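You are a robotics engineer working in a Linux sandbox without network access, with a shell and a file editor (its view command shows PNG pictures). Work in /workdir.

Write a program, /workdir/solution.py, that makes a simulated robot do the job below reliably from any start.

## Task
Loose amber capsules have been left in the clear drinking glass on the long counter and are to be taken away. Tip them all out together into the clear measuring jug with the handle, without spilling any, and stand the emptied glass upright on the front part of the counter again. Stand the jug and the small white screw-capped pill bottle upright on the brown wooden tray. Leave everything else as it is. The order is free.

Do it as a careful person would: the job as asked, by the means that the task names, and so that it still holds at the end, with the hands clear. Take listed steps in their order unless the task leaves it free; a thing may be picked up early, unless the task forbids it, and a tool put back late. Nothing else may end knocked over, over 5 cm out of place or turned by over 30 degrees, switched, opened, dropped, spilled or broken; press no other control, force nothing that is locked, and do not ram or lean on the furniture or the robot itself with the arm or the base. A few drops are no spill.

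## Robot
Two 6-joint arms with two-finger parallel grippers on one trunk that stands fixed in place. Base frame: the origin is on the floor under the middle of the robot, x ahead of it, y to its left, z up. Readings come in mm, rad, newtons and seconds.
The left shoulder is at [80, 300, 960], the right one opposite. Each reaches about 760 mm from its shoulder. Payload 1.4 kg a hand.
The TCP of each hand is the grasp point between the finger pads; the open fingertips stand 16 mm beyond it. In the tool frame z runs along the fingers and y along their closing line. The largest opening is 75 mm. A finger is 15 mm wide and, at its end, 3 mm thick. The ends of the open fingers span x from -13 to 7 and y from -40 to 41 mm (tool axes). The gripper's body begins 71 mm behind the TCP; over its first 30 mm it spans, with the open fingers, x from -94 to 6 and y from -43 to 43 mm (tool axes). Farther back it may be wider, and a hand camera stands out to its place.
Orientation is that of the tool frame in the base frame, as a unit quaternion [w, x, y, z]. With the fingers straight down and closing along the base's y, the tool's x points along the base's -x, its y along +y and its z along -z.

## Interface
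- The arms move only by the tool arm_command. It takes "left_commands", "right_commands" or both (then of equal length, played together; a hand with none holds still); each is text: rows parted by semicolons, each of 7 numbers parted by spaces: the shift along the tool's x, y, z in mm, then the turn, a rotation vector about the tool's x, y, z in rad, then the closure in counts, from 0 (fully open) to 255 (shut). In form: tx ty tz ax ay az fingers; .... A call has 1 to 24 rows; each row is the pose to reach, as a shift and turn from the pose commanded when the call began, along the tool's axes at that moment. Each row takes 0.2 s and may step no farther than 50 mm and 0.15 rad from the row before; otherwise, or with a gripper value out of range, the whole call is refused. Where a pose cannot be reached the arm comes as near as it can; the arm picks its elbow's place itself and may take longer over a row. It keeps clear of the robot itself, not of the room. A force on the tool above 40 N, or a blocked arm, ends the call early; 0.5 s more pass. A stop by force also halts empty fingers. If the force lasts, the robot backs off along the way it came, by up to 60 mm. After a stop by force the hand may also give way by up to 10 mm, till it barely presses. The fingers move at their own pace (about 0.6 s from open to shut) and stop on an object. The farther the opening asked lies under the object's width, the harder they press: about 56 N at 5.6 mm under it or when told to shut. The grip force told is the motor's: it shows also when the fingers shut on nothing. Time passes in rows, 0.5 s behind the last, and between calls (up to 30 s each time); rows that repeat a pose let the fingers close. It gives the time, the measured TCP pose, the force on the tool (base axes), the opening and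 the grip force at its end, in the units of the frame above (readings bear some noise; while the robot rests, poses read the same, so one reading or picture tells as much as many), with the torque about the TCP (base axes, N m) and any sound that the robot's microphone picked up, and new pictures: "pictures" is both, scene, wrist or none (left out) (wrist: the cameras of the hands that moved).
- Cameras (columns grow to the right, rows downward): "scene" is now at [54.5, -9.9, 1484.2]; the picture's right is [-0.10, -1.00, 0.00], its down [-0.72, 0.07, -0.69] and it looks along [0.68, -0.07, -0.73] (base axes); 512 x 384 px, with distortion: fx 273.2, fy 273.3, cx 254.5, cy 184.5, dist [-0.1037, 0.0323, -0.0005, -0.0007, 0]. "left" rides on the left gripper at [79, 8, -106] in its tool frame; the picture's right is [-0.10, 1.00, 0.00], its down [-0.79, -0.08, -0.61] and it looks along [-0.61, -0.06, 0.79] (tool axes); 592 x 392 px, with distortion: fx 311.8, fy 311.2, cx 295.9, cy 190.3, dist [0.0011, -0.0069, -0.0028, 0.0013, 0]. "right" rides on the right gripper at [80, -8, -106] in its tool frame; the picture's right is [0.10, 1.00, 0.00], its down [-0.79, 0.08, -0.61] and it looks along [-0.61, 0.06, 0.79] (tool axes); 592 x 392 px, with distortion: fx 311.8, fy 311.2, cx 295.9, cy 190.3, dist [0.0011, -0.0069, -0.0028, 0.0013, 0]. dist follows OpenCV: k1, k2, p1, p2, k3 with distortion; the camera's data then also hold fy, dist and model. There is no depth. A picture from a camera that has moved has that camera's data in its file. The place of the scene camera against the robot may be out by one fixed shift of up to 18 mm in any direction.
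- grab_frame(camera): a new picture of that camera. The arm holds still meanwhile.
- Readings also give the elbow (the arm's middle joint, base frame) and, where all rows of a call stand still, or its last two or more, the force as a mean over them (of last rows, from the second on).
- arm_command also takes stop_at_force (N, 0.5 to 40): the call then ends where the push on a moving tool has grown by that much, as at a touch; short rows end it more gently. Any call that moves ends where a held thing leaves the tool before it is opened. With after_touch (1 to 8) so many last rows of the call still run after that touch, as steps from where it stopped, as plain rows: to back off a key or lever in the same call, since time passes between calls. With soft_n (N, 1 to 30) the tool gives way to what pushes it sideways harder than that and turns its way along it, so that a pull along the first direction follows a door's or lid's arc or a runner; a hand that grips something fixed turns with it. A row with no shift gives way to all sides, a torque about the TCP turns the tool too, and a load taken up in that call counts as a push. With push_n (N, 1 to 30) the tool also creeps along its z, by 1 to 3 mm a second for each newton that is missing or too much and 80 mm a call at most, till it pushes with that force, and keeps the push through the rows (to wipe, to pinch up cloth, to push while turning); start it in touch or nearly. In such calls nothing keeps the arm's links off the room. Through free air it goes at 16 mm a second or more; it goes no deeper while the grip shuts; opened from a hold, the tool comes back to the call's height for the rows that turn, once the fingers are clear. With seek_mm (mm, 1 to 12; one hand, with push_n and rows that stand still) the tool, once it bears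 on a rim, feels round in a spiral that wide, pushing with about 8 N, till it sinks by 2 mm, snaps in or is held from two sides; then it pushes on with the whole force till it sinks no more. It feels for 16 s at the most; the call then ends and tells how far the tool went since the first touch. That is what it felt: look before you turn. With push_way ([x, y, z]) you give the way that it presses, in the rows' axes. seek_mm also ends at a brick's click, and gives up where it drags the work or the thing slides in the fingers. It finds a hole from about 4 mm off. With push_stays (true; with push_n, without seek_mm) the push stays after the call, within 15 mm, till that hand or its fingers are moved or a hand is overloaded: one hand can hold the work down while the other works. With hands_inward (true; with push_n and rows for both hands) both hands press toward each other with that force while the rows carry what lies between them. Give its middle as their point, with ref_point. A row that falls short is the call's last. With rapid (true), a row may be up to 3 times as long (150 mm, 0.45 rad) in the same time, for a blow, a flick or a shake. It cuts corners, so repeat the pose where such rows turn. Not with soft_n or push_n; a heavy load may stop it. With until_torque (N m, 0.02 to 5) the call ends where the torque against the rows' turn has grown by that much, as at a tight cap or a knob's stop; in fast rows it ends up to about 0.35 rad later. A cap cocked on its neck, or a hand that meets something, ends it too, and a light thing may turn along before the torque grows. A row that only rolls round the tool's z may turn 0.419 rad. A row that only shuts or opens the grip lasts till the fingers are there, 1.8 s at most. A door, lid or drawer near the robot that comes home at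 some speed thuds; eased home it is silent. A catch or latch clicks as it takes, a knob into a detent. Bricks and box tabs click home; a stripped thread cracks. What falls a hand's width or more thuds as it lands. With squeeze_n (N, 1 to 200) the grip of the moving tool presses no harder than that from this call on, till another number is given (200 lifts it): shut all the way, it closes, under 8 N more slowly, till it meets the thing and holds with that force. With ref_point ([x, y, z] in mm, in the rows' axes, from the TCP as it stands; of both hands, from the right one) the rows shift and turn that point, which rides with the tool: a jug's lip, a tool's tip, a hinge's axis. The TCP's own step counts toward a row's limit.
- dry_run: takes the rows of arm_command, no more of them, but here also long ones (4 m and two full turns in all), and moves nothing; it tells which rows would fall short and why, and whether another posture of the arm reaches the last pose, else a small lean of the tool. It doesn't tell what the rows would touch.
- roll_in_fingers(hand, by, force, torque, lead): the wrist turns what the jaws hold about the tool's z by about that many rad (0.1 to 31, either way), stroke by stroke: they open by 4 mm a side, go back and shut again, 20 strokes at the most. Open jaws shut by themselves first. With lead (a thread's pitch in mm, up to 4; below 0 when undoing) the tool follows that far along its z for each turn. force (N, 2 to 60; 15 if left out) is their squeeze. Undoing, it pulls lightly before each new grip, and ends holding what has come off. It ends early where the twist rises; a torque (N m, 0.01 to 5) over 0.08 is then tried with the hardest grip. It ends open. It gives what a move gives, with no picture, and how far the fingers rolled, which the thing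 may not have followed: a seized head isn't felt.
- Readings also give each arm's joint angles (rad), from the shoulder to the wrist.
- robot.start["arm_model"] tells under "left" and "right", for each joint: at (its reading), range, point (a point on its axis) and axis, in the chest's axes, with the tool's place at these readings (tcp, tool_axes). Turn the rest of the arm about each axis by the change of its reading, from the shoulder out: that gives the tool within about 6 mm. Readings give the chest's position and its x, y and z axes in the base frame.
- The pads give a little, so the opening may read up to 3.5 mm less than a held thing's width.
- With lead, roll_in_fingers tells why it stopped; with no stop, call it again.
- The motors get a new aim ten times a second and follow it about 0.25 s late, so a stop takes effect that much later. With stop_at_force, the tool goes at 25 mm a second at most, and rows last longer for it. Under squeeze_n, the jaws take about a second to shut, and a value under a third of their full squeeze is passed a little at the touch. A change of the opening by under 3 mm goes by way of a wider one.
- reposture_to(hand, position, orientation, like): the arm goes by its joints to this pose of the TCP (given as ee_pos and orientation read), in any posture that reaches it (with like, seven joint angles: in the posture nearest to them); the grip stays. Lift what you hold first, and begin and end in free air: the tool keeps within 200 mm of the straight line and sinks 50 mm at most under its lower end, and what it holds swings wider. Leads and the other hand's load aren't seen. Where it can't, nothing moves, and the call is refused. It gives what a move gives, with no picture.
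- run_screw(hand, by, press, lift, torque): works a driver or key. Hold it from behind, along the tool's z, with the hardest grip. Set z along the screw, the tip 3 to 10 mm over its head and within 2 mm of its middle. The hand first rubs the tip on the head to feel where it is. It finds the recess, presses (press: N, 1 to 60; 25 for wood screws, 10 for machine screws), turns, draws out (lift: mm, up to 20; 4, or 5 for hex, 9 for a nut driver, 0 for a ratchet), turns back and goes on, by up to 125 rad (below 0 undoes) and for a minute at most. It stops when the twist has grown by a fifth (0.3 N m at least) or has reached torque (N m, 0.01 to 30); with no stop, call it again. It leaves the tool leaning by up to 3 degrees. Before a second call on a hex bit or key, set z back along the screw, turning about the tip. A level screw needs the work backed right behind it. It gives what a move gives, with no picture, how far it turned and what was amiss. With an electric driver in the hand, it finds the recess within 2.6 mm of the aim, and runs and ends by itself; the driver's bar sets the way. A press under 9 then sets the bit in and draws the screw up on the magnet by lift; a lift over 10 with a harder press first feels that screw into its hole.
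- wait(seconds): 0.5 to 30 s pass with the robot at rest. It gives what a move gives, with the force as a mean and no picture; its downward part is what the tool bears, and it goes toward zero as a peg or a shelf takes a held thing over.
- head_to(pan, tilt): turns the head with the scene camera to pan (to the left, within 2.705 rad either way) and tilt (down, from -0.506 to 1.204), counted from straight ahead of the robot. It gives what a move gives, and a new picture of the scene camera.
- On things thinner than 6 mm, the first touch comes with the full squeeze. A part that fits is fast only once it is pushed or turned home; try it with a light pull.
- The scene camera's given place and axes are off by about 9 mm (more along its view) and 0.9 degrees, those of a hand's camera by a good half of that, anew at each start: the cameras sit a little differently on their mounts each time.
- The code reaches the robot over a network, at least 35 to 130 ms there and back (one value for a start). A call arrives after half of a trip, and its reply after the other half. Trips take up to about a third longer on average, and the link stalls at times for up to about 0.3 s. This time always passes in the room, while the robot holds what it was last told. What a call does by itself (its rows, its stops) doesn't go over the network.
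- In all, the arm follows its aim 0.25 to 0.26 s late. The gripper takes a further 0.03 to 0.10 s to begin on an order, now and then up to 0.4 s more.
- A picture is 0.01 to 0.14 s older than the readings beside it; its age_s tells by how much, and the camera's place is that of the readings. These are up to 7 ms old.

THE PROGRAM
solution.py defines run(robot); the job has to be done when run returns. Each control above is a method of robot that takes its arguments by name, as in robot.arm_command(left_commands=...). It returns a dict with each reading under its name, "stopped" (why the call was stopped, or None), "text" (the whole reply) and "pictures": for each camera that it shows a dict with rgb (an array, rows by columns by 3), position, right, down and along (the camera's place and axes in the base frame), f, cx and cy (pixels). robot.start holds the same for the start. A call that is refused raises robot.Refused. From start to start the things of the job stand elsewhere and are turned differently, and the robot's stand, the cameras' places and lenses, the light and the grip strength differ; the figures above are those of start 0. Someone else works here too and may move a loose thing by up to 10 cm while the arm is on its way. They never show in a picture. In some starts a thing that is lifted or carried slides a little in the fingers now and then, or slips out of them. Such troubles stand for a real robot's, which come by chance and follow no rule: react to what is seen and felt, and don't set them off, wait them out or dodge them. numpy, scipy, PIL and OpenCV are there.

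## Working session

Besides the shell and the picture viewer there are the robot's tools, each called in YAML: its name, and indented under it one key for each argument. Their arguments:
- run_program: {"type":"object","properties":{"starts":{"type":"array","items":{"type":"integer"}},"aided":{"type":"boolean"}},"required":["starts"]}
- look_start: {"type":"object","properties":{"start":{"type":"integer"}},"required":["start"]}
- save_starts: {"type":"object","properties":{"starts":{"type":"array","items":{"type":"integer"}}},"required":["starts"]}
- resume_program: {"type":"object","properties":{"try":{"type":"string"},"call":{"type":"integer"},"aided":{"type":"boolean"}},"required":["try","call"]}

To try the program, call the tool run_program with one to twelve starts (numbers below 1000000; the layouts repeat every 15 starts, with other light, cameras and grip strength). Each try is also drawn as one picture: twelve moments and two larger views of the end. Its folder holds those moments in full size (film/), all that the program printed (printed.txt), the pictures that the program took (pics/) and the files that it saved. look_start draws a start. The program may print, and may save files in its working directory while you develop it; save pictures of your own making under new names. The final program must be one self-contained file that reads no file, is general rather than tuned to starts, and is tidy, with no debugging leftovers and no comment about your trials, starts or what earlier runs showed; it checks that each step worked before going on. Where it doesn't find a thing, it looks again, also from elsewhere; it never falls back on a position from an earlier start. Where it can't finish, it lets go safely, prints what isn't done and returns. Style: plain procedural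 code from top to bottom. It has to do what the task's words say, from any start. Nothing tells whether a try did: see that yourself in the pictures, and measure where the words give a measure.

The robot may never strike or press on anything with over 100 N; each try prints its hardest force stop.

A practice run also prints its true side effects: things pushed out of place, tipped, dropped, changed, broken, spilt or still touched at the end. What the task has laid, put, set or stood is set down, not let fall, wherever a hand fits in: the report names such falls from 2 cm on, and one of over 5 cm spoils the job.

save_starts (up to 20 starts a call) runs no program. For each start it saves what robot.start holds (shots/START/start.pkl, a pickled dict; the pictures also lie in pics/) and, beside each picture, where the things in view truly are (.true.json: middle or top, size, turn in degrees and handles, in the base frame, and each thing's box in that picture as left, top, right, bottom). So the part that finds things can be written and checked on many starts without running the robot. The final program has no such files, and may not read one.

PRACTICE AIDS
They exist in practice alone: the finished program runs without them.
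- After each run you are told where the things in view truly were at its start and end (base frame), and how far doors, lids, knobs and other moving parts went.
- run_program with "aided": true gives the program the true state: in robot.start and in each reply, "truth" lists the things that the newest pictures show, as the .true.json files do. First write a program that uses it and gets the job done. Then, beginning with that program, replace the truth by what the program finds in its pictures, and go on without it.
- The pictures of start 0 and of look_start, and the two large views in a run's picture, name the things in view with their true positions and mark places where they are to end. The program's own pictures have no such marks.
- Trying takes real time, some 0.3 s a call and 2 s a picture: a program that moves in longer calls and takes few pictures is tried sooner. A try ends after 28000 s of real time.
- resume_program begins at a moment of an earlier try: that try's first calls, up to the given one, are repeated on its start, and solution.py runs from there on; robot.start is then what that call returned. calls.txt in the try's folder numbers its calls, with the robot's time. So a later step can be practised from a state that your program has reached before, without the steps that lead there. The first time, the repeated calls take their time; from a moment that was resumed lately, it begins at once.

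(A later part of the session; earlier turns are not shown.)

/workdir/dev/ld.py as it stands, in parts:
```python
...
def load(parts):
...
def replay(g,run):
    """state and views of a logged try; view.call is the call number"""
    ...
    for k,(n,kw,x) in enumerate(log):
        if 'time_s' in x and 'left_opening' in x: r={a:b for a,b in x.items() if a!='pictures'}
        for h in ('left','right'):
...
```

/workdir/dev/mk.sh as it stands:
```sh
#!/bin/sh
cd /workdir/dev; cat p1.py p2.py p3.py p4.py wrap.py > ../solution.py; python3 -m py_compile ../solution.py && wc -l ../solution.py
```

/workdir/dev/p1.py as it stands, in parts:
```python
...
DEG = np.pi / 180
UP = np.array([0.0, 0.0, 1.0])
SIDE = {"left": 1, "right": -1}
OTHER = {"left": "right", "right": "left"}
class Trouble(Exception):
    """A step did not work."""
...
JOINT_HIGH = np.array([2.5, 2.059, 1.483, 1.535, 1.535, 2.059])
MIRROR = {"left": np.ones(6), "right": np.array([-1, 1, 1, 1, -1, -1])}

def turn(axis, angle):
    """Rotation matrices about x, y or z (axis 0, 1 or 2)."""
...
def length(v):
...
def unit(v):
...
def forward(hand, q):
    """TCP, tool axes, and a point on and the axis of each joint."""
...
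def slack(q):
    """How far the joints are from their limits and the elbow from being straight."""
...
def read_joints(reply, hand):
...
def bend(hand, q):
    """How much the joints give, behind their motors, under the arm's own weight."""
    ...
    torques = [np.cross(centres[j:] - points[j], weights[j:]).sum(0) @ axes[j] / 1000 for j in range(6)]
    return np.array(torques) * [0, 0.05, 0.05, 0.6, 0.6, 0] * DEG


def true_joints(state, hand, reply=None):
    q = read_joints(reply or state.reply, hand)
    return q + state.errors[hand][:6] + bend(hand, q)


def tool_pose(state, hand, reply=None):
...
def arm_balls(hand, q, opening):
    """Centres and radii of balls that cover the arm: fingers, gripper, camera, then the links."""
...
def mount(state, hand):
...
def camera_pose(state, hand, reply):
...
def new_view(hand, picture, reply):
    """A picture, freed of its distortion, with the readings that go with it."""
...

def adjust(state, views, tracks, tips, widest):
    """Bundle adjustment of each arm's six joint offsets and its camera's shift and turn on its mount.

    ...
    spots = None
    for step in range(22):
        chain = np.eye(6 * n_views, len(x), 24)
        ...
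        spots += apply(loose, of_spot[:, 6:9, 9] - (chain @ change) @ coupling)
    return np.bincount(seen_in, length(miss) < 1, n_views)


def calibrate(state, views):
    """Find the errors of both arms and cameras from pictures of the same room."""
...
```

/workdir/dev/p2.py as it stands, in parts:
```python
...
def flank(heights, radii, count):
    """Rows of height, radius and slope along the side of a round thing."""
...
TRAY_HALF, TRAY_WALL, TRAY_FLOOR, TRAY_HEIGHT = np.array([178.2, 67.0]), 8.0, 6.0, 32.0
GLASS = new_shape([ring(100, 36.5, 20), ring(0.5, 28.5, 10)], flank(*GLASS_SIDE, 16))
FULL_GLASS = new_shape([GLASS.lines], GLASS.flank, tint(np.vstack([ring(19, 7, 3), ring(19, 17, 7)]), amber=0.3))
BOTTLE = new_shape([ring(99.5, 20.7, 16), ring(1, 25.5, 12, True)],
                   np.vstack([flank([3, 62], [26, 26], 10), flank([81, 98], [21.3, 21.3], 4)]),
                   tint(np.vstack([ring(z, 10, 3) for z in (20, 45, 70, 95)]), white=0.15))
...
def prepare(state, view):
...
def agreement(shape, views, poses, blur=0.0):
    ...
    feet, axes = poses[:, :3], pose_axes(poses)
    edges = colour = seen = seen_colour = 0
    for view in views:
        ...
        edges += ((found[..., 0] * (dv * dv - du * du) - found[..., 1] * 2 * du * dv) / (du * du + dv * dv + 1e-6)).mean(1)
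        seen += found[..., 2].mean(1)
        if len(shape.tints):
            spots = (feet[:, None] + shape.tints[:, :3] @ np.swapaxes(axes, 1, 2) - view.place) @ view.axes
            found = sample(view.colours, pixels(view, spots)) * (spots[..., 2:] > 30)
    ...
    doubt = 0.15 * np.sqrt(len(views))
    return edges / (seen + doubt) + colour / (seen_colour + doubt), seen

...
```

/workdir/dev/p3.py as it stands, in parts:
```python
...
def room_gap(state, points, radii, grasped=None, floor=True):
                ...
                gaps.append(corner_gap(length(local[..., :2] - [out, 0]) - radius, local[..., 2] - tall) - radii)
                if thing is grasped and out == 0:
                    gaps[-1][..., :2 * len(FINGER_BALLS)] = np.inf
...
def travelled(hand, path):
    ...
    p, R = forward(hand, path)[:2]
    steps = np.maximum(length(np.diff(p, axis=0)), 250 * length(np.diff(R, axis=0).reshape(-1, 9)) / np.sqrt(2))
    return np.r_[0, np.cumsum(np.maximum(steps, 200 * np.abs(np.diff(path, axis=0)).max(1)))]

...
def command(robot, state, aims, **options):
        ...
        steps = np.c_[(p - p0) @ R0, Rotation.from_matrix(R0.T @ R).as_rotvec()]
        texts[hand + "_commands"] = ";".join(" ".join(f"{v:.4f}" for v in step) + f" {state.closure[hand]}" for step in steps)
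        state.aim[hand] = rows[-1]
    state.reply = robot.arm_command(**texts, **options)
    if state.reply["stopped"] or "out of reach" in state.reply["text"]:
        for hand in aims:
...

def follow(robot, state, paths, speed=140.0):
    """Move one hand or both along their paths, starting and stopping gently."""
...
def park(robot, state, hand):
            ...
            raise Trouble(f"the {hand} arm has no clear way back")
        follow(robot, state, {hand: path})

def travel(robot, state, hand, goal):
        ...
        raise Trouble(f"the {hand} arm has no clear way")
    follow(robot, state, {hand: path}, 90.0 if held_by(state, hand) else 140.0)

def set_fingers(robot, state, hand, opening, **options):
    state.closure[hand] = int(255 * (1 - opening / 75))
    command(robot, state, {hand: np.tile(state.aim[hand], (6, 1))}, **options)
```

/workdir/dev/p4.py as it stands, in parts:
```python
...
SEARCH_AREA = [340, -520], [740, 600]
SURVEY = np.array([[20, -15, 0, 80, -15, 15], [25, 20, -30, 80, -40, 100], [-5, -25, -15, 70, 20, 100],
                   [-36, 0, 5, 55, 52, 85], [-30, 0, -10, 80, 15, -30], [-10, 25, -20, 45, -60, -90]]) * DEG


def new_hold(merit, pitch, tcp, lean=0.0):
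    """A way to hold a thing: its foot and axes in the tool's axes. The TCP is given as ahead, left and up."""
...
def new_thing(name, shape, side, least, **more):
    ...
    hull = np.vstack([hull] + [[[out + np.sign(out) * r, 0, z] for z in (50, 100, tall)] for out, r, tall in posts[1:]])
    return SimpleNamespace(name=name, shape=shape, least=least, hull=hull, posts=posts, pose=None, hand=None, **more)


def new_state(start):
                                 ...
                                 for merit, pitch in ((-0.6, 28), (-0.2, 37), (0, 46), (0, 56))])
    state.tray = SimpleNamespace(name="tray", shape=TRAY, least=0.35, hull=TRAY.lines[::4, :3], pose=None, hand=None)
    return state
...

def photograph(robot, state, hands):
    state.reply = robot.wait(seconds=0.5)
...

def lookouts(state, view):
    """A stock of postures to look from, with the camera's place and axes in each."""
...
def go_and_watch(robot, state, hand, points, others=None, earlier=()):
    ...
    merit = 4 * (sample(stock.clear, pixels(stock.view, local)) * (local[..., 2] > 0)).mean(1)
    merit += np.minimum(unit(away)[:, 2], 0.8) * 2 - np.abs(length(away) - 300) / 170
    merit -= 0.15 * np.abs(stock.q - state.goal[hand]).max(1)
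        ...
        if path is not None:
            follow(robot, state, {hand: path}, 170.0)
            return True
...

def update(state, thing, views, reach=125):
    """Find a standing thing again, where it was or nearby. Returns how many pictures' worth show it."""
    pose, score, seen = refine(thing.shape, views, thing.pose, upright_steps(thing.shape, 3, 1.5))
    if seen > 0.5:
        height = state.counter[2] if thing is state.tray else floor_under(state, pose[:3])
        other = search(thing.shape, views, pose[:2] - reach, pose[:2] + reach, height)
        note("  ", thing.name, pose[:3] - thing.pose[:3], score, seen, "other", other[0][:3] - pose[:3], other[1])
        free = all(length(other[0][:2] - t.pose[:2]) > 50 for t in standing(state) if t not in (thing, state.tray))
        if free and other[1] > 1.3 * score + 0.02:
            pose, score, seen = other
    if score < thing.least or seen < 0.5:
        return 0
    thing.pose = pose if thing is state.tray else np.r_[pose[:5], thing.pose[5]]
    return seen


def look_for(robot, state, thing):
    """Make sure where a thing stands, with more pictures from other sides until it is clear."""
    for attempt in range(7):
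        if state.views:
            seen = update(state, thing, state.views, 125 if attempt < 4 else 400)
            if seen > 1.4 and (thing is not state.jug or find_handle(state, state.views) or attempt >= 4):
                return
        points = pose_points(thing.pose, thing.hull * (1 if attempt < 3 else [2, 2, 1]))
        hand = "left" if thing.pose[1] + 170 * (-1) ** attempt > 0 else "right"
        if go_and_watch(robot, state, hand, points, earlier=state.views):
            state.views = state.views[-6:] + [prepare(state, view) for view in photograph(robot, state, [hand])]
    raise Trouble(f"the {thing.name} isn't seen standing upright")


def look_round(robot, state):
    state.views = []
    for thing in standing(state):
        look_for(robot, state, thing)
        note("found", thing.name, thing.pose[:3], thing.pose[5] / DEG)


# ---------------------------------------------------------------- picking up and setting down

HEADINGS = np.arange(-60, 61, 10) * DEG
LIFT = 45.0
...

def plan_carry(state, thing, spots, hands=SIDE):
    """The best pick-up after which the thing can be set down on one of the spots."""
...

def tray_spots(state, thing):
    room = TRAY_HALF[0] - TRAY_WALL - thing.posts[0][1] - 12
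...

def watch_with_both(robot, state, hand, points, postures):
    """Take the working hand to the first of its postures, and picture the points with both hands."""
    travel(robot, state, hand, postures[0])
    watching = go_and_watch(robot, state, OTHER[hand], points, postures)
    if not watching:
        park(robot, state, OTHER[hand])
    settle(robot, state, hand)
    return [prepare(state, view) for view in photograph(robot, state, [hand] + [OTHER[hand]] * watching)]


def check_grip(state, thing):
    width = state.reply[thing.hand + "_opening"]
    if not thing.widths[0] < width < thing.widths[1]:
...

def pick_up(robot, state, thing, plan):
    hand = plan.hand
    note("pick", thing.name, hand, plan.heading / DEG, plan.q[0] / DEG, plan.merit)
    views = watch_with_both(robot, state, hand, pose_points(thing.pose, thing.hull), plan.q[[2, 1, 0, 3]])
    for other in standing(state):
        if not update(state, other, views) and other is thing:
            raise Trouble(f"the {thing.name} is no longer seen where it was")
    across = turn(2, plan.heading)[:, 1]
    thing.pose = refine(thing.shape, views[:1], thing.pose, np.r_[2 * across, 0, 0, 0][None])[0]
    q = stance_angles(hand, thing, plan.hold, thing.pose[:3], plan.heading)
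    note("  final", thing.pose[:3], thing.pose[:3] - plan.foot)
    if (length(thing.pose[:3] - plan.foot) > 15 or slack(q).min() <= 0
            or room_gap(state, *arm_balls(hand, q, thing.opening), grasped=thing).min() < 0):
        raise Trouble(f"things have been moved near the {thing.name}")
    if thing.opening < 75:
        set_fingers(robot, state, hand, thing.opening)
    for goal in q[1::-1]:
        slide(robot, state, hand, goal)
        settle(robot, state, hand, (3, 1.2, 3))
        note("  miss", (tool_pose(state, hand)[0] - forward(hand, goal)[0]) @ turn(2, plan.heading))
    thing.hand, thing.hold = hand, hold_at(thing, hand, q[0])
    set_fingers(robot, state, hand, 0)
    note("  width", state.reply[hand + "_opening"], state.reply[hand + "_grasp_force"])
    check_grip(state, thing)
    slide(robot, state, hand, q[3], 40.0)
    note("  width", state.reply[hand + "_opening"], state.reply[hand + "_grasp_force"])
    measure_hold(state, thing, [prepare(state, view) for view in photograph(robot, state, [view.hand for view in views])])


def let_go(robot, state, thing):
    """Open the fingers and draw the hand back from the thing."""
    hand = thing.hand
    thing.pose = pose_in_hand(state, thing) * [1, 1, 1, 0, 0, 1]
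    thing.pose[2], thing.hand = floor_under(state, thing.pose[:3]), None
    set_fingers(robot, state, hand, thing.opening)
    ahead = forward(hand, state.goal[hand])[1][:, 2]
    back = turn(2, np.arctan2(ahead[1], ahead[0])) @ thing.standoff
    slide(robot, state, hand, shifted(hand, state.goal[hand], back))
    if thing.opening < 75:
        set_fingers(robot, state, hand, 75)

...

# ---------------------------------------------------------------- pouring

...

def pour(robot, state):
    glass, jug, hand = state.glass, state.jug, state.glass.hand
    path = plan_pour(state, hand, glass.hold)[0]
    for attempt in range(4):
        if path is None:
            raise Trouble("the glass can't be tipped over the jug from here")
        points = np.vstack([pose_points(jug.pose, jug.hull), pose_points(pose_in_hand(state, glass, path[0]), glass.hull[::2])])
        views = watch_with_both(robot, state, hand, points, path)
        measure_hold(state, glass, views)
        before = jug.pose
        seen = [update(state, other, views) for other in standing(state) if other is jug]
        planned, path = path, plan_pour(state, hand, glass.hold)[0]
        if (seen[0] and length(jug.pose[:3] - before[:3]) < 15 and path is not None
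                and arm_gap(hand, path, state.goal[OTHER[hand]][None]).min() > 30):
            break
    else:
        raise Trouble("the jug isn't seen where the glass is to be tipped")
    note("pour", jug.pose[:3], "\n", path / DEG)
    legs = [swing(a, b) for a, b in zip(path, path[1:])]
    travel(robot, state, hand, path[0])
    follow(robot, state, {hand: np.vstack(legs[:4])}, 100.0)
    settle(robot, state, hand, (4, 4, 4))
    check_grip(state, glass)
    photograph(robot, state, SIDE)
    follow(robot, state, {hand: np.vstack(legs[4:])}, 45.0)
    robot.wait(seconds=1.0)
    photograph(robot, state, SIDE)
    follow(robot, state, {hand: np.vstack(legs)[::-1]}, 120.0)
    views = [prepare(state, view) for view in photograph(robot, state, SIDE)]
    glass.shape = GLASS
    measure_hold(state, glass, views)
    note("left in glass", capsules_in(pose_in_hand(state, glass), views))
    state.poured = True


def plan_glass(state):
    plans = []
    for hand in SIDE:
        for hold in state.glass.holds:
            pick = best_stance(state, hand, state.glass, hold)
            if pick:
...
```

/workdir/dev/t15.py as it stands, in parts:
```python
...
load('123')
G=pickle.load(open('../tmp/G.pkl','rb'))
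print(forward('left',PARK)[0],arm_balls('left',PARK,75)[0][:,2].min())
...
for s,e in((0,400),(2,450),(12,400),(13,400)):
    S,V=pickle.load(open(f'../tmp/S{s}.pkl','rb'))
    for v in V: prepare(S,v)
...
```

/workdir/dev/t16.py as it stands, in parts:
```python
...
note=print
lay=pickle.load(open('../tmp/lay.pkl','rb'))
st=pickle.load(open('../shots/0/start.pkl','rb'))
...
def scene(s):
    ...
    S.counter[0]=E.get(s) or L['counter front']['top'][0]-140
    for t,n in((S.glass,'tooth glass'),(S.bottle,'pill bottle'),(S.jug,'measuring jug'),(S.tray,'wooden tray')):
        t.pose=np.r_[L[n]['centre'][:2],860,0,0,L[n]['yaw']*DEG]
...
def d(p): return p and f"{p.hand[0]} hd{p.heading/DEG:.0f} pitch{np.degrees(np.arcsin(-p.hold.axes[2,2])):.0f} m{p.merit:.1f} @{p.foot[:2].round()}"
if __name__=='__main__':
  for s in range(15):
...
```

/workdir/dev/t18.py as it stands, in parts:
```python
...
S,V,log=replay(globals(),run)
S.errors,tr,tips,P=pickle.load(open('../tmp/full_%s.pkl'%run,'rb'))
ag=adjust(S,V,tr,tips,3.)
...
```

```bash
cd /workdir/dev; cat > t19.py <<'E'
from ld import *
load('1234')
import copy
lay=pickle.load(open('../tmp/lay.pkl','rb'))
u=np.r_[[1/DEG]*6,1,1,1,[1/DEG]*3]
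def report(S,V,s,G):
    L=lay[s%15];T=[];F=[];sc=[]
    for v in V: prepare(S,v)
    for n,shape in(('tooth glass',FULL_GLASS),('pill bottle',BOTTLE),('measuring jug',JUG),('wooden tray',TRAY)):
        p=G[n]
        for a in(6,2): p,c,_=refine(shape,V,p,upright_steps(shape,a,a))
        t=np.r_[L[n]['centre'][:2],860.]
        if shape is JUG:t-=15.5*turn(2,L[n]['yaw']*DEG)[:,0]
        T.append(t);F.append(p[:3]);sc.append(c)
    T=np.array(T);F=np.array(F);a=(T-T.mean(0))[:,:2]@[1,1j];b=(F-F.mean(0))[:,:2]@[1,1j];k=(a.conj()@b)/(a.conj()@a)
    print('   z',F[:,2]-860,'scale %.1f%%'%(100*abs(k)-100),'res',np.abs(b-k*a),'score',np.array(sc),'J1',S.errors['left'][0]/DEG-S.errors['right'][0]/DEG)
if __name__=='__main__':
    S,V,log=replay(globals(),'006_start1')
    G={'tooth glass':np.r_[481,214,856,0,0,0.],'pill bottle':np.r_[542,475,856,0,0,0.],'measuring jug':np.r_[494,91,856,0,0,0.],'wooden tray':np.r_[467,-219,856,0,0,86*DEG]}
    report(S,V[:18],1,G)
    S.errors=pickle.load(open('../tmp/full_006_start1.pkl','rb'))[0];report(S,V[:18],1,G)
    for n in(12,16,20):
        S.errors={h:np.zeros(12) for h in SIDE};t=time.time();calibrate(S,V[:n]);print(n,time.time()-t);report(S,V[:18],1,G)
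    GG=pickle.load(open('../tmp/G.pkl','rb'))
    for s in(0,2,12,13):
        S,V=pickle.load(open(f'../tmp/S{s}.pkl','rb'));print(s);report(S,V,s,{k[1]:v for k,v in GG.items() if k[0]==s})
E
python3 t19.py
```

```text
   z [-7.65 -5.2  -4.08 -3.2 ] scale -0.7% res [1.36 0.98 0.55 0.67] score [0.34 0.34 0.23 0.71] J1 -0.34746712366635757
   z [-6.21 -8.43 -6.85 -1.82] scale -0.5% res [1.73 1.22 1.77 1.19] score [0.34 0.33 0.22 0.7 ] J1 0.12862261402584885
12 7.78538179397583
   z [-7.65 -5.2  -4.08 -3.2 ] scale -0.7% res [1.36 0.98 0.55 0.67] score [0.34 0.34 0.23 0.71] J1 -0.34746712366467447
16 11.56320071220398
   z [-10.36  -8.19  -7.56  -3.58] scale -0.3% res [0.69 0.21 0.78 0.28] score [0.34 0.32 0.23 0.7 ] J1 0.1564043290906656
20 17.820295333862305
   z [-5.28 -8.16 -4.84 -2.  ] scale 0.5% res [2.   0.76 1.25 0.18] score [0.35 0.32 0.21 0.68] J1 0.11506255341234284
0
   z [-3.6  -2.58 -5.39 -2.13] scale -0.2% res [0.27 0.35 0.34 0.18] score [0.4  0.44 0.23 0.7 ] J1 -0.28588579928142943
2
   z [-5.28 -5.34 -5.74 -2.64] scale -0.7% res [0.32 0.66 0.78 0.42] score [0.42 0.41 0.26 0.74] J1 0.06006624745394462
12
   z [1.58 1.38 0.53 0.02] scale -1.1% res [0.61 0.63 1.09 0.73] score [0.44 0.46 0.25 0.75] J1 0.2268423920438889
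13
   z [-5.03 -5.53 -5.62 -3.41] scale -0.9% res [1.81 1.33 0.33 0.37] score [0.41 0.45 0.25 0.68] J1 1.4588866919985803
```

```bash
cd /workdir/dev; cat > t20.py <<'E'
from ld import *
load('1234')
import copy
src=open('p1.py').read();src=src[src.index('def adjust'):src.index('def calibrate')]
src=src.replace("return np.bincount(seen_in, length(miss) < 1, n_views)","return np.log(1+length(miss)**2/.36).sum(), ((x/spread)**2)[:24].sum(),((x/spread)**2)[24:].sum(),spots").replace('range(22)','range(9)');exec(src)
run=sys.argv[1]
S,V,log=replay(globals(),run)
E,tr,tips,P=pickle.load(open('../tmp/full_%s.pkl'%run,'rb'))
print({k:v for k,v in log[5][2]['pictures']['left'].items() if k!='rgb'})
print({k:v for k,v in log[6][2]['pictures']['right'].items() if k!='rgb'})
f0=V[0].focal.copy();m0=V[0].middle.copy();b0=bend
ref=None
def go(name,f=1,dm=(0,0),bs=np.ones(6)):
    global bend,ref
    V[0].focal=f0*f;V[0].middle=m0+dm;bend=lambda h,q:b0(h,q)*bs
    S.errors=copy.deepcopy(E);a,b,c,sp=adjust(S,V,tr,tips,1.5)
    near=(sp[:,0]>400)&(sp[:,0]<900)&(np.abs(sp[:,2]-880)<40)
    if ref is None: ref=sp,near
    print(name,'%.0f prior %.0f own %.0f total %.0f dz %.1f'%(a,b,c,a+b+c,np.median((sp-ref[0])[ref[1],2])))
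go('base')
for f in(.99,1.01):go(f'f{f}',f=f)
for d in((3,0),(-3,0),(0,3),(0,-3)):go(f'c{d}',dm=d)
for k in(0,2):go(f'bend arm{k}',bs=np.array([1,k,k,1,1,1]));go(f'bend wrist{k}',bs=np.array([1,1,1,k,k,1]))
E
timeout 570 python3 t20.py 006_start1
```

```text
{'position': array([ 172.1,  364. , 1157.3]), 'right': array([ 0.08,  0.99, -0.07]), 'down': array([0.41, 0.03, 0.91]), 'along': array([ 0.91, -0.1 , -0.41]), 'f': 311.8, 'cx': 295.9, 'cy': 190.3, 'fy': 311.2, 'dist': array([ 0.  , -0.01, -0.  ,  0.  ,  0.  ]), 'model': 'radial', 'age_s': 0.028}
{'position': array([ 172.4, -364.8, 1157.6]), 'right': array([-0.08,  0.99,  0.07]), 'down': array([ 0.41, -0.03,  0.91]), 'along': array([ 0.91,  0.11, -0.4 ]), 'f': 311.8, 'cx': 295.9, 'cy': 190.3, 'fy': 311.2, 'dist': array([ 0.  , -0.01, -0.  ,  0.  ,  0.  ]), 'model': 'radial', 'age_s': 0.024}
base 18803 prior 19 own 261 total 19082 dz 0.0
f0.99 19024 prior 15 own 290 total 19329 dz 0.9
f1.01 18991 prior 26 own 345 total 19362 dz -1.0
c(3, 0) 19357 prior 25 own 317 total 19699 dz -0.0
c(-3, 0) 19118 prior 23 own 288 total 19429 dz -0.2
c(0, 3) 19034 prior 22 own 289 total 19345 dz 0.1
c(0, -3) 19014 prior 22 own 283 total 19319 dz -0.2
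bend arm0 18820 prior 23 own 365 total 19208 dz 0.1
bend wrist0 18754 prior 20 own 319 total 19093 dz 2.6
bend arm2 18779 prior 26 own 331 total 19136 dz -0.2
bend wrist2 18746 prior 19 own 392 total 19157 dz -2.6
```

```bash
cd /workdir/dev; python3 - <<'E'
from ld import *
load('1234')
S,V,log=replay(globals(),'006_start1')
d=[];last=None;tt={};t0=0
for n,kw,r in log:
    if n=='wait' and last is not None: d.append(max(length(np.array(r[h+'_ee_pos'])-last[h+'_ee_pos']) for h in SIDE))
    if 'left_opening' in r:
        last=r;rows=max([kw[k].count(';')+1 for k in kw if 'commands' in k]+[0])
        key=n+('-short' if rows<3 else '');a=tt.setdefault(key,[0,0,0]);a[0]+=1;a[1]+=r['time_s']-t0;a[2]+=rows*.2;t0=r['time_s']
print(np.array(d));print(tt)
# candidate survey stops
A=np.array([[20,-15,0,80,-15,15],[25,20,-30,80,-40,100],[-5,-25,-15,70,20,100],[-36,0,5,55,52,85],[-30,0,-10,80,15,-30],[-10,25,-20,45,-60,-90]])
mid=[-42,15,-15,80,50,80];out=[25,15,-15,60,-45,-80];low=[-22,22,-32,50,0,0];hi=[22,-10,5,75,-35,-20]
stops=[(a,a) for a in A]+[(low,out),(mid,hi),(hi,mid),(out,low)]
pl=pr=np.array([0,-15,5,80,0,0])*DEG
for l,r in stops:
    l=np.array(l)*DEG;r=np.array(r)*DEG*MIRROR['right'];s=np.linspace(0,1,25)[:,None];L=pl+s*(l-pl);R=pr+s*(r-pr);pl,pr=l,r
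    gap=min(arm_gap('left',L[k:k+1],R[k:k+1])[0] for k in range(25));c,rad=arm_balls('left',L,75);c2,_=arm_balls('right',R,75)
    pla,ax=camera_pose(S,'left',S.reply);p,Rr=forward('left',l)[:2];m=mount(S,'left');cam=p+Rr@m[0];dv=Rr@m[1]@unit(np.array([0,-.3,1]));hit=cam+dv*(860-cam[2])/dv[2]
    print('gap %.0f lowest %.0f far %.0f'%(gap,min((c[:,:36,2]-rad[:36]).min(),(c2[:,:36,2]-rad[:36]).min()),max(c[...,0].max(),c2[...,0].max())),'cam',cam.round(),'looks at',hit[:2].round())
E
```

```text
[0.1  0.14 0.1  0.1  0.14 0.41 0.1  0.   0.1  0.1  0.33 0.1  0.17 0.1  0.1  0.17 0.14 0.22 0.1  0.1  0.17 0.   0.14 0.17 0.1  0.2  0.14 0.   0.14 0.1  0.32 0.1  0.14
 0.93 0.14 0.   0.2  0.1  0.14 0.1  0.   0.1  0.1 ]
{'arm_command': [97, 406.00000000000017, 254.79999999999995], 'reposture_to-short': [2, 2.0000000000000004, 0.0], 'wait-short': [43, 45.799999999999756, 0.0], 'arm_command-short': [15, 14.700000000000045, 6.000000000000001]}
gap 469 lowest 1061 far 339 cam [ 173.  359. 1163.] looks at [529. 308.]
gap 477 lowest 1067 far 516 cam [ 426.  530. 1136.] looks at [670. 110.]
gap 483 lowest 1067 far 516 cam [ 215.  417. 1379.] looks at [940. 346.]
gap 87 lowest 1077 far 460 cam [ 348.  238. 1246.] looks at [683. 322.]
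gap 87 lowest 1054 far 460 cam [ 214.  163. 1154.] looks at [516. 178.]
gap 44 lowest 1050 far 561 cam [ 413.  126. 1238.] looks at [ 682. -340.]
gap 75 lowest 1066 far 566 cam [ 406.  162. 1130.] looks at [1128. -159.]
gap 254 lowest 1053 far 551 cam [ 377.  176. 1252.] looks at [586. 285.]
gap 254 lowest 1032 far 461 cam [ 214.  292. 1170.] looks at [566. 197.]
gap 254 lowest 1053 far 551 cam [ 410.  327. 1237.] looks at [748. 251.]
```

```bash
cd /workdir/dev; python3 - <<'E'
def sub(f,pairs):
    s=open(f).read()
    for a,b in pairs:
        assert s.count(a)==1,(f,a,s.count(a))
        s=s.replace(a,b)
    open(f,'w').write(s)
def between(f,a,b,new):
    s=open(f).read();i=s.index(a);j=s.index(b,i) if b else len(s);open(f,'w').write(s[:i]+new+s[j:])
open('ed.py','w').write('''def sub(f,*pairs):
    s=open(f).read()
    for a,b in zip(pairs[::2],pairs[1::2]):
        assert s.count(a)==1,(f,a,s.count(a))
        s=s.replace(a,b)
    open(f,'w').write(s)
def between(f,a,b,new):
    s=open(f).read();assert s.count(a)==1,(a,s.count(a));i=s.index(a);j=s.index(b,i) if b else len(s);open(f,'w').write(s[:i]+new+s[j:])
''')
sub('p1.py',[('''    q = read_joints(reply or state.reply, hand)
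    return q + state.errors[hand][:6] + bend(hand, q)''','''    reply = reply or state.reply
    q = read_joints(reply, hand)
    return q + state.errors[hand][:6] + bend(hand, q) - PLAY * reply.get(hand + "_way", 0)'''),
('''MIRROR = {''','''PLAY = np.array([0.09, 0.02, 0, 0, 0.05, 0.04]) * DEG
MIRROR = {'''),('[0, 0.05, 0.05, 0.6, 0.6, 0]','[0, 0.05, 0.05, 0.5, 0.6, 0]')])
sub('p2.py',[("        seen += found[..., 2].mean(1)\n","        seen += found[..., 2].mean(1)\n        share += found[..., 2].sum(1) / np.maximum(shown.sum(1), 1)\n"),
("edges = colour = seen = seen_colour = 0","edges = colour = seen = seen_colour = share = 0"),
("colour / (seen_colour + doubt), seen","colour / (seen_colour + doubt), share")])
sub('p3.py',[("250 * length(np.diff(R","340 * length(np.diff(R"),("200 * np.abs(np.diff(path","270 * np.abs(np.diff(path"),
("def follow(robot, state, paths, speed=140.0):","def follow(robot, state, paths, speed=200.0):"),
("90.0 if held_by(state, hand) else 140.0","110.0 if held_by(state, hand) else 200.0"),
("""    state.reply = robot.arm_command(**texts, **options)
""","""    state.reply = {**robot.arm_command(**texts, **options), **{hand + "_way": state.way[hand] for hand in SIDE}}
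"""),("np.tile(state.aim[hand], (6, 1))","np.tile(state.aim[hand], (5, 1))")])
sub('p4.py',[("""SURVEY = np.array([[20, -15, 0, 80, -15, 15], [25, 20, -30, 80, -40, 100], [-5, -25, -15, 70, 20, 100],
                   [-36, 0, 5, 55, 52, 85], [-30, 0, -10, 80, 15, -30], [-10, 25, -20, 45, -60, -90]]) * DEG
""","""SURVEY = np.array([[20, -15, 0, 80, -15, 15], [25, 20, -30, 80, -40, 100], [-5, -25, -15, 70, 20, 100],
                   [-36, 0, 5, 55, 52, 85], [-30, 0, -10, 80, 15, -30], [-6, 25, -20, 45, -55, -90],
                   [15, 20, -16, 66, -35, -47], [-52, 18, -8, 80, 58, 88]]) * DEG
SURVEY_STOPS = [(k, k) for k in range(6)] + [(6, 6), (7, 6), (6, 7)]
"""),("pose=None, hand=None, **more)","pose=None, hand=None,\n                           sure=False, liked=None, **more)"),
("hull=TRAY.lines[::4, :3], pose=None, hand=None)","hull=TRAY.lines[::4, :3], pose=None, hand=None,\n                                 sure=False)")])
between('p4.py','def photograph','def lookouts','''def snap(robot, state, hand):
    return new_view(hand, robot.grab_frame(camera=hand)["pictures"][hand], state.reply)


def photograph(robot, state, hands):
    return [prepare(state, snap(robot, state, hand)) for hand in hands]


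def survey(robot, state):
    """Look over the counter from high above with both hands, and calibrate the arms from it."""
    follow(robot, state, {hand: straight(hand, q, shifted(hand, q, 100 * UP)) for hand, q in state.goal.items()})
    for hand in SIDE:
        state.aim[hand] = state.goal[hand] = np.array([0, -15, 5, 80, 0, 0]) * DEG
        p, R = forward(hand, state.aim[hand])[:2]
        state.reply = robot.reposture_to(hand=hand, position=p.tolist(),
                                         orientation=np.roll(Rotation.from_matrix(R).as_quat(), 1).tolist())
    views = []
    for stops, change in ((SURVEY_STOPS, 0), (SURVEY_STOPS[::-1], np.array([5, -4, -4, -3, -4, -10]) * DEG)):
        for stop in stops:
            goals = {hand: (SURVEY[k] + change) * MIRROR[hand] for hand, k in zip(SIDE, stop)}
            paths = {hand: swing(state.goal[hand], q) for hand, q in goals.items() if np.abs(q - state.goal[hand]).max() > 0.01}
            follow(robot, state, paths)
            views += [snap(robot, state, hand) for hand in paths if not any(
                view.hand == hand and np.abs(read_joints(view.reply, hand) - goals[hand]).max() < 0.04 for view in views)]
        if calibrate(state, views):
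            break
    else:
        raise Trouble("the arms can't be calibrated from the pictures")
    for hand in SIDE:
        state.goal[hand] = state.goal[hand] + state.errors[hand][:6] + bend(hand, state.goal[hand])
    views = [prepare(state, view) for view in views]
    state.lookouts = {view.hand: lookouts(state, view) for view in views[:2]}
    pose = search(TRAY, views, *SEARCH_AREA, COUNTER_HEIGHT)[0]
    state.tray.pose = refine(TRAY, views, pose, upright_steps(TRAY, 3, 4))[0]
    state.counter = search(COUNTER_EDGE, views, [260, 0], [560, 0], state.tray.pose[2])[0]
    state.counter[1:3] = 0, state.tray.pose[2]
    for thing in (state.jug, state.bottle, state.glass):
        thing.pose = search(thing.shape, views, *SEARCH_AREA, state.counter[2])[0]
    state.views = views


''')
between('p4.py','def update(','# ---------------------------------------------------------------- picking','''def update(state, thing, views, reach=125):
    """Find a standing thing again, where it was or nearby. Returns how many pictures' worth show it."""
    pose, score, seen = refine(thing.shape, views, thing.pose, upright_steps(thing.shape, 3, 1.5))
    if seen < 0.4:
        return 0
    if score < 1.6 * thing.least or not thing.sure:
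        height = state.counter[2] if thing is state.tray else floor_under(state, pose[:3])
        other = search(thing.shape, views, pose[:2] - reach, pose[:2] + reach, height)
        note("     other", other[0][:3] - pose[:3], other[1], other[2])
        free = all(length(other[0][:2] - t.pose[:2]) > 50 for t in standing(state) if t not in (thing, state.tray))
        if free and other[1] > 1.3 * score + 0.02:
            pose, score, seen = other
    note("  ", thing.name, pose[:3] - thing.pose[:3], score, seen)
    if score < thing.least and seen < 0.8:
        return 0
    if score < thing.least or length(pose[:2] - thing.pose[:2]) > 14:
        thing.sure = False
    if score >= thing.least:
        thing.pose = pose if thing is state.tray else np.r_[pose[:5], thing.pose[5]]
    return seen * (score >= thing.least)


def notice(state, views, *needed):
    """Update all standing things from new pictures. The needed ones must be seen where they were."""
    state.views = views
    for thing in standing(state):
        if not update(state, thing, views) and thing in needed:
            thing.sure = False
    for thing in needed:
        if not thing.sure:
            raise Trouble(f"the {thing.name} isn't seen where it was")


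def look_for(robot, state, thing):
    """Make sure where a thing stands, with more pictures from other sides until it is clear."""
    free = [hand for hand in SIDE if not held_by(state, hand)]
    for attempt in range(8):
        if state.views:
            seen = update(state, thing, state.views, 125 if attempt < 4 else 400)
            if seen > 1.3 and (thing is not state.jug or find_handle(state, state.views) or attempt >= 4):
                note("found", thing.name, thing.pose[:3], thing.pose[5] / DEG)
                thing.sure = True
                return
        points = pose_points(thing.pose, thing.hull * (1 if attempt < 3 else [2, 2, 1]))
        hand = max(free, key=lambda hand: SIDE[hand] * (thing.pose[1] + 170 * (-1) ** attempt))
        if go_and_watch(robot, state, hand, points, earlier=state.views):
            state.views = state.views[-5:] + photograph(robot, state, [hand])
    raise Trouble(f"the {thing.name} isn't seen standing upright")


def look_round(robot, state):
    """Look for all things whose places are in doubt."""
    for thing in standing(state):
        if not thing.sure:
            look_for(robot, state, thing)


''')
between('p4.py','def plan_carry','def tray_spots','')
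between('p4.py','def watch_with_both','def check_grip','''def watch_with_both(robot, state, hand, points, postures):
    """Take the working hand to the first of its postures, and the other one to where it sees the points.

    Returns the hands whose pictures are of use."""
    travel(robot, state, hand, postures[0])
    if go_and_watch(robot, state, OTHER[hand], points, postures):
        return [hand, OTHER[hand]]
    park(robot, state, OTHER[hand])
    return [hand]


''')
between('p4.py','def pick_up','# ---------------------------------------------------------------- pouring','''def pick_up(robot, state, thing, plan):
    hand = plan.hand
    note("pick", thing.name, hand, plan.heading / DEG, plan.q[0] / DEG, plan.merit)
    inward = -turn(2, plan.heading)[:, 0]
    above = [shifted(hand, plan.q[2], 120 * UP + back * inward) for back in (0, 40, 80, 120) if thing is not state.jug]
    above = [q for q in above if slack(q) > 0.03 and room_gap(state, *arm_balls(hand, q, 75)) > 20][:1]
    hands = watch_with_both(robot, state, hand, pose_points(thing.pose, thing.hull), np.array(above + list(plan.q[[2, 1, 0, 3]])))
    if above:
        notice(state, photograph(robot, state, hands[-1:]), thing)
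        travel(robot, state, hand, plan.q[2])
    settle(robot, state, hand)
    views = photograph(robot, state, hands)
    notice(state, views, thing)
    if thing is not state.jug:
        thing.pose = refine(thing.shape, views[:1], thing.pose, np.r_[2 * np.cross(inward, UP), 0, 0, 0][None])[0]
    q = stance_angles(hand, thing, plan.hold, thing.pose[:3], plan.heading)
    note("  final", thing.pose[:3], thing.pose[:3] - plan.foot)
    if slack(q).min() <= 0 or room_gap(state, *arm_balls(hand, q, thing.opening), grasped=thing).min() < 0:
        raise Trouble(f"the way to the {thing.name} is no longer clear")
    state.views, thing.sure = [], False
    if thing.opening < 75:
        set_fingers(robot, state, hand, thing.opening)
    for goal in q[1::-1]:
        slide(robot, state, hand, goal)
        settle(robot, state, hand, (3, 1.2, 3))
        note("  miss", (tool_pose(state, hand)[0] - forward(hand, goal)[0]) @ turn(2, plan.heading))
    thing.hand, thing.hold = hand, hold_at(thing, hand, q[0])
    set_fingers(robot, state, hand, 0)
    note("  width", state.reply[hand + "_opening"], state.reply[hand + "_grasp_force"])
    check_grip(state, thing)
    slide(robot, state, hand, q[3], 40.0)
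    note("  width", state.reply[hand + "_opening"], state.reply[hand + "_grasp_force"])
    check_grip(state, thing)


def let_go(robot, state, thing):
    """Open the fingers and draw the hand back from the thing."""
    hand = thing.hand
    thing.pose = pose_in_hand(state, thing) * [1, 1, 1, 0, 0, 1]
    thing.pose[2], thing.hand = floor_under(state, thing.pose[:3]), None
    state.views = []
    set_fingers(robot, state, hand, thing.opening)
    ahead = forward(hand, state.goal[hand])[1][:, 2]
    back = turn(2, np.arctan2(ahead[1], ahead[0])) @ thing.standoff
    slide(robot, state, hand, shifted(hand, state.goal[hand], back), 60.0)
    if thing.opening < 75:
        set_fingers(robot, state, hand, 75)


def set_down(robot, state, thing):
    hand = thing.hand
    plan = best_stance(state, hand, thing, thing.hold, spots_for(state, thing))
    if plan is None:
        raise Trouble(f"there is no room within reach for the {thing.name}")
    note("put", thing.name, hand, plan.foot, plan.heading / DEG, plan.q[0] / DEG, plan.merit)
    onto_tray = plan.foot[2] > state.counter[2] + TRAY_FLOOR / 2
    points = np.vstack([plan.foot + thing.hull[:14] * 1.6, pose_points(pose_in_hand(state, thing, plan.q[3]), thing.hull[::2])])
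    views = photograph(robot, state, watch_with_both(robot, state, hand, points, plan.q[[3, 0, 1, 2]]))
    measure_hold(state, thing, views)
    notice(state, views, *[state.tray] * int(onto_tray))
    spots = spots_for(state, thing)
    plan = best_stance(state, hand, thing, thing.hold, spots[length(spots[:, :3] - plan.foot) < 15], plan.heading)
    if plan is None:
        raise Trouble(f"the spot for the {thing.name} is no longer free")
    slide(robot, state, hand, plan.q[3])
    settle(robot, state, hand)
    slide(robot, state, hand, shifted(hand, plan.q[0], 10 * UP), 40.0)
    settle(robot, state, hand)
    slide(robot, state, hand, shifted(hand, plan.q[0], -5 * UP), 18.0)
    note("  down", plan.foot, pose_in_hand(state, thing)[:3] - plan.foot, state.reply[hand + "_wrist_force"])
    let_go(robot, state, thing)


''')
between('p4.py','def pour(robot',None,'''def pour(robot, state):
    """Tip the held glass out into the jug, if the arm can do so from where the jug stands."""
    glass, jug, hand = state.glass, state.jug, state.glass.hand
    path = plan_pour(state, hand, glass.hold)[0]
    if path is None:
        return
    points = np.vstack([pose_points(jug.pose, jug.hull), pose_points(pose_in_hand(state, glass, path[0]), glass.hull[::2])])
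    hands = watch_with_both(robot, state, hand, points, path)
    views = photograph(robot, state, hands)
    measure_hold(state, glass, views)
    notice(state, views, jug)
    path = plan_pour(state, hand, glass.hold)[0]
    if path is None or arm_gap(hand, path, state.goal[OTHER[hand]][None]).min() < 25:
        raise Trouble("the way for tipping the glass has changed")
    note("pour", jug.pose[:3], path[[0, 4, -1]].ravel() / DEG)
    legs = [swing(a, b) for a, b in zip(path, path[1:])]
    travel(robot, state, hand, path[0])
    follow(robot, state, {hand: np.vstack(legs[:4])}, 130.0)
    try:
        settle(robot, state, hand, (4, 4, 4))
        check_grip(state, glass)
        notice(state, photograph(robot, state, hands), jug)
    except Trouble:
        follow(robot, state, {hand: np.vstack(legs[:4])[::-1]}, 130.0)
        raise
    follow(robot, state, {hand: np.vstack(legs[4:])}, 60.0)
    robot.wait(seconds=0.5)
    follow(robot, state, {hand: np.vstack(legs)[::-1]}, 170.0)
    views = photograph(robot, state, hands)
    left = capsules_in(pose_in_hand(state, glass), views)
    note("left in glass", left)
    if left[0] < 1.5:
        state.poured, glass.shape = True, GLASS


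# ---------------------------------------------------------------- the job

def is_on_tray(state, thing):
    inside = TRAY_HALF - TRAY_WALL - np.abs(in_frame(state.tray.pose, thing.pose[:3])[:2])
    return inside.min() > thing.shape.flank[0, 1] - 5


def is_in_place(state, thing):
    if thing is state.glass:
        return state.poured and 45 < in_frame(state.counter, thing.pose[:3])[0] < 235
    return is_on_tray(state, thing)


def spots_for(state, thing):
    """Where a thing may go next: on the tray if its time has come, else on the counter."""
    spots = counter_spots(state, thing, thing.liked)
    if thing is state.glass or not state.poured:
        return spots
    on_tray = tray_spots(state, thing) + [0, 0, 0, 15]
    if thing is state.jug and not is_on_tray(state, state.bottle):
        for spot in on_tray:
            scene = imagined(state, thing, hand=None, pose=np.r_[spot[:3], 0, 0, 0], posts=[(0, 100, 145)])
            puts = {hand: best_stance(scene, hand, state.bottle, state.bottle.holds[1], tray_spots(state, state.bottle))
                    for hand in SIDE}
            spot[3] += max([put.merit - (SIDE[hand] * state.bottle.pose[1] < 0) for hand, put in puts.items() if put], default=-8)
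    return np.vstack([on_tray, spots])


def plan_pick(state, thing):
    """The best pick-up after which the thing can be poured from or set down well."""
    spots, plans = spots_for(state, thing), []
    for hand in SIDE:
        for hold in thing.holds:
            pick = best_stance(state, hand, thing, hold)
            if pick and thing is state.glass and not state.poured:
                pick.merit += hold.merit - 0.5 * plan_pour(state, hand, hold)[1]
                plans += [pick] * int(np.isfinite(pick.merit))
            elif pick and (put := best_stance(state, hand, thing, hold_at(thing, hand, pick.q[0]), spots)):
                pick.merit += hold.merit + put.merit
                plans.append(pick)
    return max(plans, key=lambda plan: plan.merit, default=None)


def make_room(state, thing):
    """Another thing that can be moved so that this one can be dealt with, and how to pick that one up."""
    middle = pose_points(state.counter, np.array([115.0, 0, 0]))
    for other in (state.bottle, state.jug, state.glass):
        for side in (420, 20, 280, -100, 150) if other is not thing and not is_on_tray(state, other) else ():
            other.liked = middle + [0, side, 0]
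            spots = counter_spots(state, other, other.liked)
            if len(spots) and plan_pick(imagined(state, other, pose=np.r_[spots[0, :3], other.pose[3:]]), thing):
                if plan := plan_pick(state, other):
                    return other, plan
    thing.sure = False
    raise Trouble(f"the {thing.name} can't be reached")


def next_step(robot, state):
    """Deal with one thing. Returns True once all are seen in their places."""
    things = state.glass, state.jug, state.bottle
    thing = next((thing for thing in things if thing.hand), None)
    if thing and not thing.widths[0] < state.reply[thing.hand + "_opening"] < thing.widths[1]:
        let_go(robot, state, thing)
        thing = None
    look_round(robot, state)
    if thing is None:
        thing = next((thing for thing in things if not is_in_place(state, thing)), None)
        if thing is None:
            return True
        between_arms = pose_points(state.counter, np.array([105.0, 0, 0]))
        thing.liked = thing.pose[:3] if thing is state.glass else between_arms
        plan = plan_pick(state, thing)
        if plan is None:
            thing, plan = make_room(state, thing)
        pick_up(robot, state, thing, plan)
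    for attempt in range(2):
        if thing is state.glass and not state.poured:
            pour(robot, state)
    set_down(robot, state, thing)
    return False


def run(robot):
    state = new_state(robot.start)
    survey(robot, state)
    note("counter", state.counter, [state.errors[hand][:6] / DEG for hand in SIDE])
    keep(state)
    for step in range(12):
        try:
            if next_step(robot, state):
                print("All done.")
                break
        except (Trouble, robot.Refused) as trouble:
            print("Trying again:", trouble)
            note("TROUBLE", trouble)
    for hand in SIDE:
        park(robot, state, hand)
''')
sub('p4.py',[("            follow(robot, state, {hand: path}, 170.0)","            follow(robot, state, {hand: path})"),
("merit += np.minimum(unit(away)[:, 2], 0.8) * 2 - np.abs(length(away) - 300) / 170","merit += np.minimum(unit(away)[:, 2], 0.75) * 3.5 - np.abs(length(away) - 310) / 170")])
sub('p3.py',[("            if thing is grasped and out == 0:","            if grasped and thing.name == grasped.name and out == 0:")] if "            if thing is grasped and out == 0:" in open('p3.py').read() else [])
sub('wrap.py',[('1300','2400')])
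E
./mk.sh; cat > t21.py <<'E'
from t16 import *
pl=pr=np.array([0,-15,5,80,0,0])*DEG
for ch,stops in((0,SURVEY_STOPS),(np.array([5, -4, -4, -3, -4, -10]) * DEG,SURVEY_STOPS[::-1])):
  for a,b in stops:
    l=SURVEY[a]+ch;r=(SURVEY[b]+ch)*MIRROR['right'];s=np.linspace(0,1,25)[:,None];L=pl+s*(l-pl);R=pr+s*(r-pr);pl,pr=l,r
    gap=min(arm_gap('left',L[k:k+1],R[k:k+1])[0] for k in range(25));c,rad=arm_balls('left',L,75);c2,_=arm_balls('right',R,75)
    print(a,b,'gap %.0f lowest %.0f'%(gap,min((c[:,:36,2]-rad[:36]).min(),(c2[:,:36,2]-rad[:36]).min())),end='; ')
print()
for s in range(15):
    S=scene(s);S.glass.liked=S.glass.pose[:3];S.jug.liked=S.bottle.liked=np.array([S.counter[0]+105,0,0]);t=time.time()
    print(s,'G',d(plan_pick(S,S.glass)),end=' ');S.poured=True
    j=plan_pick(S,S.jug);h=hold_at(S.jug,j.hand,j.q[0]);put=best_stance(S,j.hand,S.jug,h,spots_for(S,S.jug));print('J',d(j),'->',put.foot[:2].round(),end=' ')
    S.jug.hand,S.jug.hold=j.hand,h;S.jug.pose=pose_in_hand(S,S.jug,put.q[0]);S.jug.hand=None
    b=plan_pick(S,S.bottle);print('B',d(b),'%.1fs'%(time.time()-t))
E
python3 t21.py
```

```text
1350 ../solution.py
0 0 gap 469 lowest 1061; 1 1 gap 477 lowest 1067; 2 2 gap 483 lowest 1067; 3 3 gap 87 lowest 1077; 4 4 gap 87 lowest 1054; 5 5 gap 93 lowest 1049; 6 6 gap 148 lowest 1022; 7 6 gap 191 lowest 977; 6 7 gap 191 lowest 977; 6 7 gap 191 lowest 1022; 7 6 gap 235 lowest 1018; 6 6 gap 235 lowest 1018; 5 5 gap 221 lowest 1082; 4 4 gap 152 lowest 1102; 3 3 gap 161 lowest 1096; 2 2 gap 161 lowest 1122; 1 1 gap 494 lowest 1123; 0 0 gap 454 lowest 1123; 
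0 G r hd36 pitch31 m-3.9 @[540. 190.] J r hd54 pitch37 m14.4 @[562.  37.] -> [ 520. -422.] B l hd-7 pitch38 m14.5 @[452. 252.] 3.4s
1 G l hd-13 pitch31 m-2.4 @[487. 202.] J r hd31 pitch46 m14.7 @[499.  79.] -> [ 453. -294.] B l hd8 pitch38 m14.3 @[561. 463.] 2.7s
2 G l hd-10 pitch31 m-3.1 @[591. 209.] J r hd24 pitch28 m12.0 @[602.  70.] -> [ 586. -334.] B l hd-7 pitch31 m13.9 @[621. 325.] 2.1s
3 G l hd-10 pitch31 m-2.7 @[592. 204.] J r hd34 pitch37 m13.8 @[552.  38.] -> [ 584. -155.] B l hd14 pitch38 m-1.0 @[620. 440.] 2.6s
4 G l hd-13 pitch31 m-3.0 @[589. 173.] J r hd33 pitch37 m13.8 @[569.  32.] -> [ 570. -393.] B l hd11 pitch31 m13.3 @[446. 377.] 2.2s
5 G l hd-11 pitch31 m-2.6 @[544. 208.] J r hd36 pitch37 m14.5 @[537.  50.] -> [ 465. -365.] B l hd13 pitch31 m14.3 @[546. 409.] 2.7s
6 G l hd-12 pitch31 m-2.6 @[560. 193.] J r hd14 pitch46 m13.6 @[517.  10.] -> [ 563. -416.] B l hd4 pitch38 m-0.6 @[547. 338.] 2.9s
7 G l hd-21 pitch31 m-2.7 @[487. 139.] J r hd14 pitch46 m14.4 @[523.   8.] -> [ 476. -324.] B l hd17 pitch31 m14.3 @[431. 411.] 3.6s
8 G l hd-8 pitch31 m-2.5 @[511. 233.] J r hd31 pitch37 m14.6 @[512.  90.] -> [ 501. -365.] B l hd19 pitch38 m14.5 @[538. 467.] 3.1s
9 G l hd-7 pitch31 m-2.4 @[507. 245.] J r hd53 pitch37 m14.2 @[500. 107.] -> [ 497. -400.] B l hd12 pitch31 m14.2 @[539. 404.] 2.7s
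10 G l hd-10 pitch31 m-3.1 @[619. 200.] J r hd3 pitch37 m12.8 @[570.  25.] -> [ 624. -203.] B l hd12 pitch31 m14.5 @[597. 413.] 1.7s
11 G l hd-15 pitch31 m-2.4 @[426. 201.] J r hd41 pitch46 m14.9 @[461.  54.] -> [ 464. -307.] B l hd7 pitch31 m14.4 @[458. 346.] 3.8s
12 G l hd-23 pitch31 m-2.9 @[529.  98.] J r hd58 pitch46 m13.4 @[532. -51.] -> [ 528. -469.] B l hd13 pitch38 m-1.3 @[513. 402.] 3.2s
13 G l hd-7 pitch31 m-2.5 @[563. 240.] J r hd58 pitch37 m14.2 @[527.  61.] -> [ 469. -361.] B l hd12 pitch38 m14.5 @[557. 404.] 2.1s
14 G l hd-6 pitch31 m-3.0 @[560. 249.] J r hd52 pitch37 m14.1 @[597.  34.] -> [ 505. -336.] B l hd16 pitch38 m14.5 @[464. 419.] 1.9s
```

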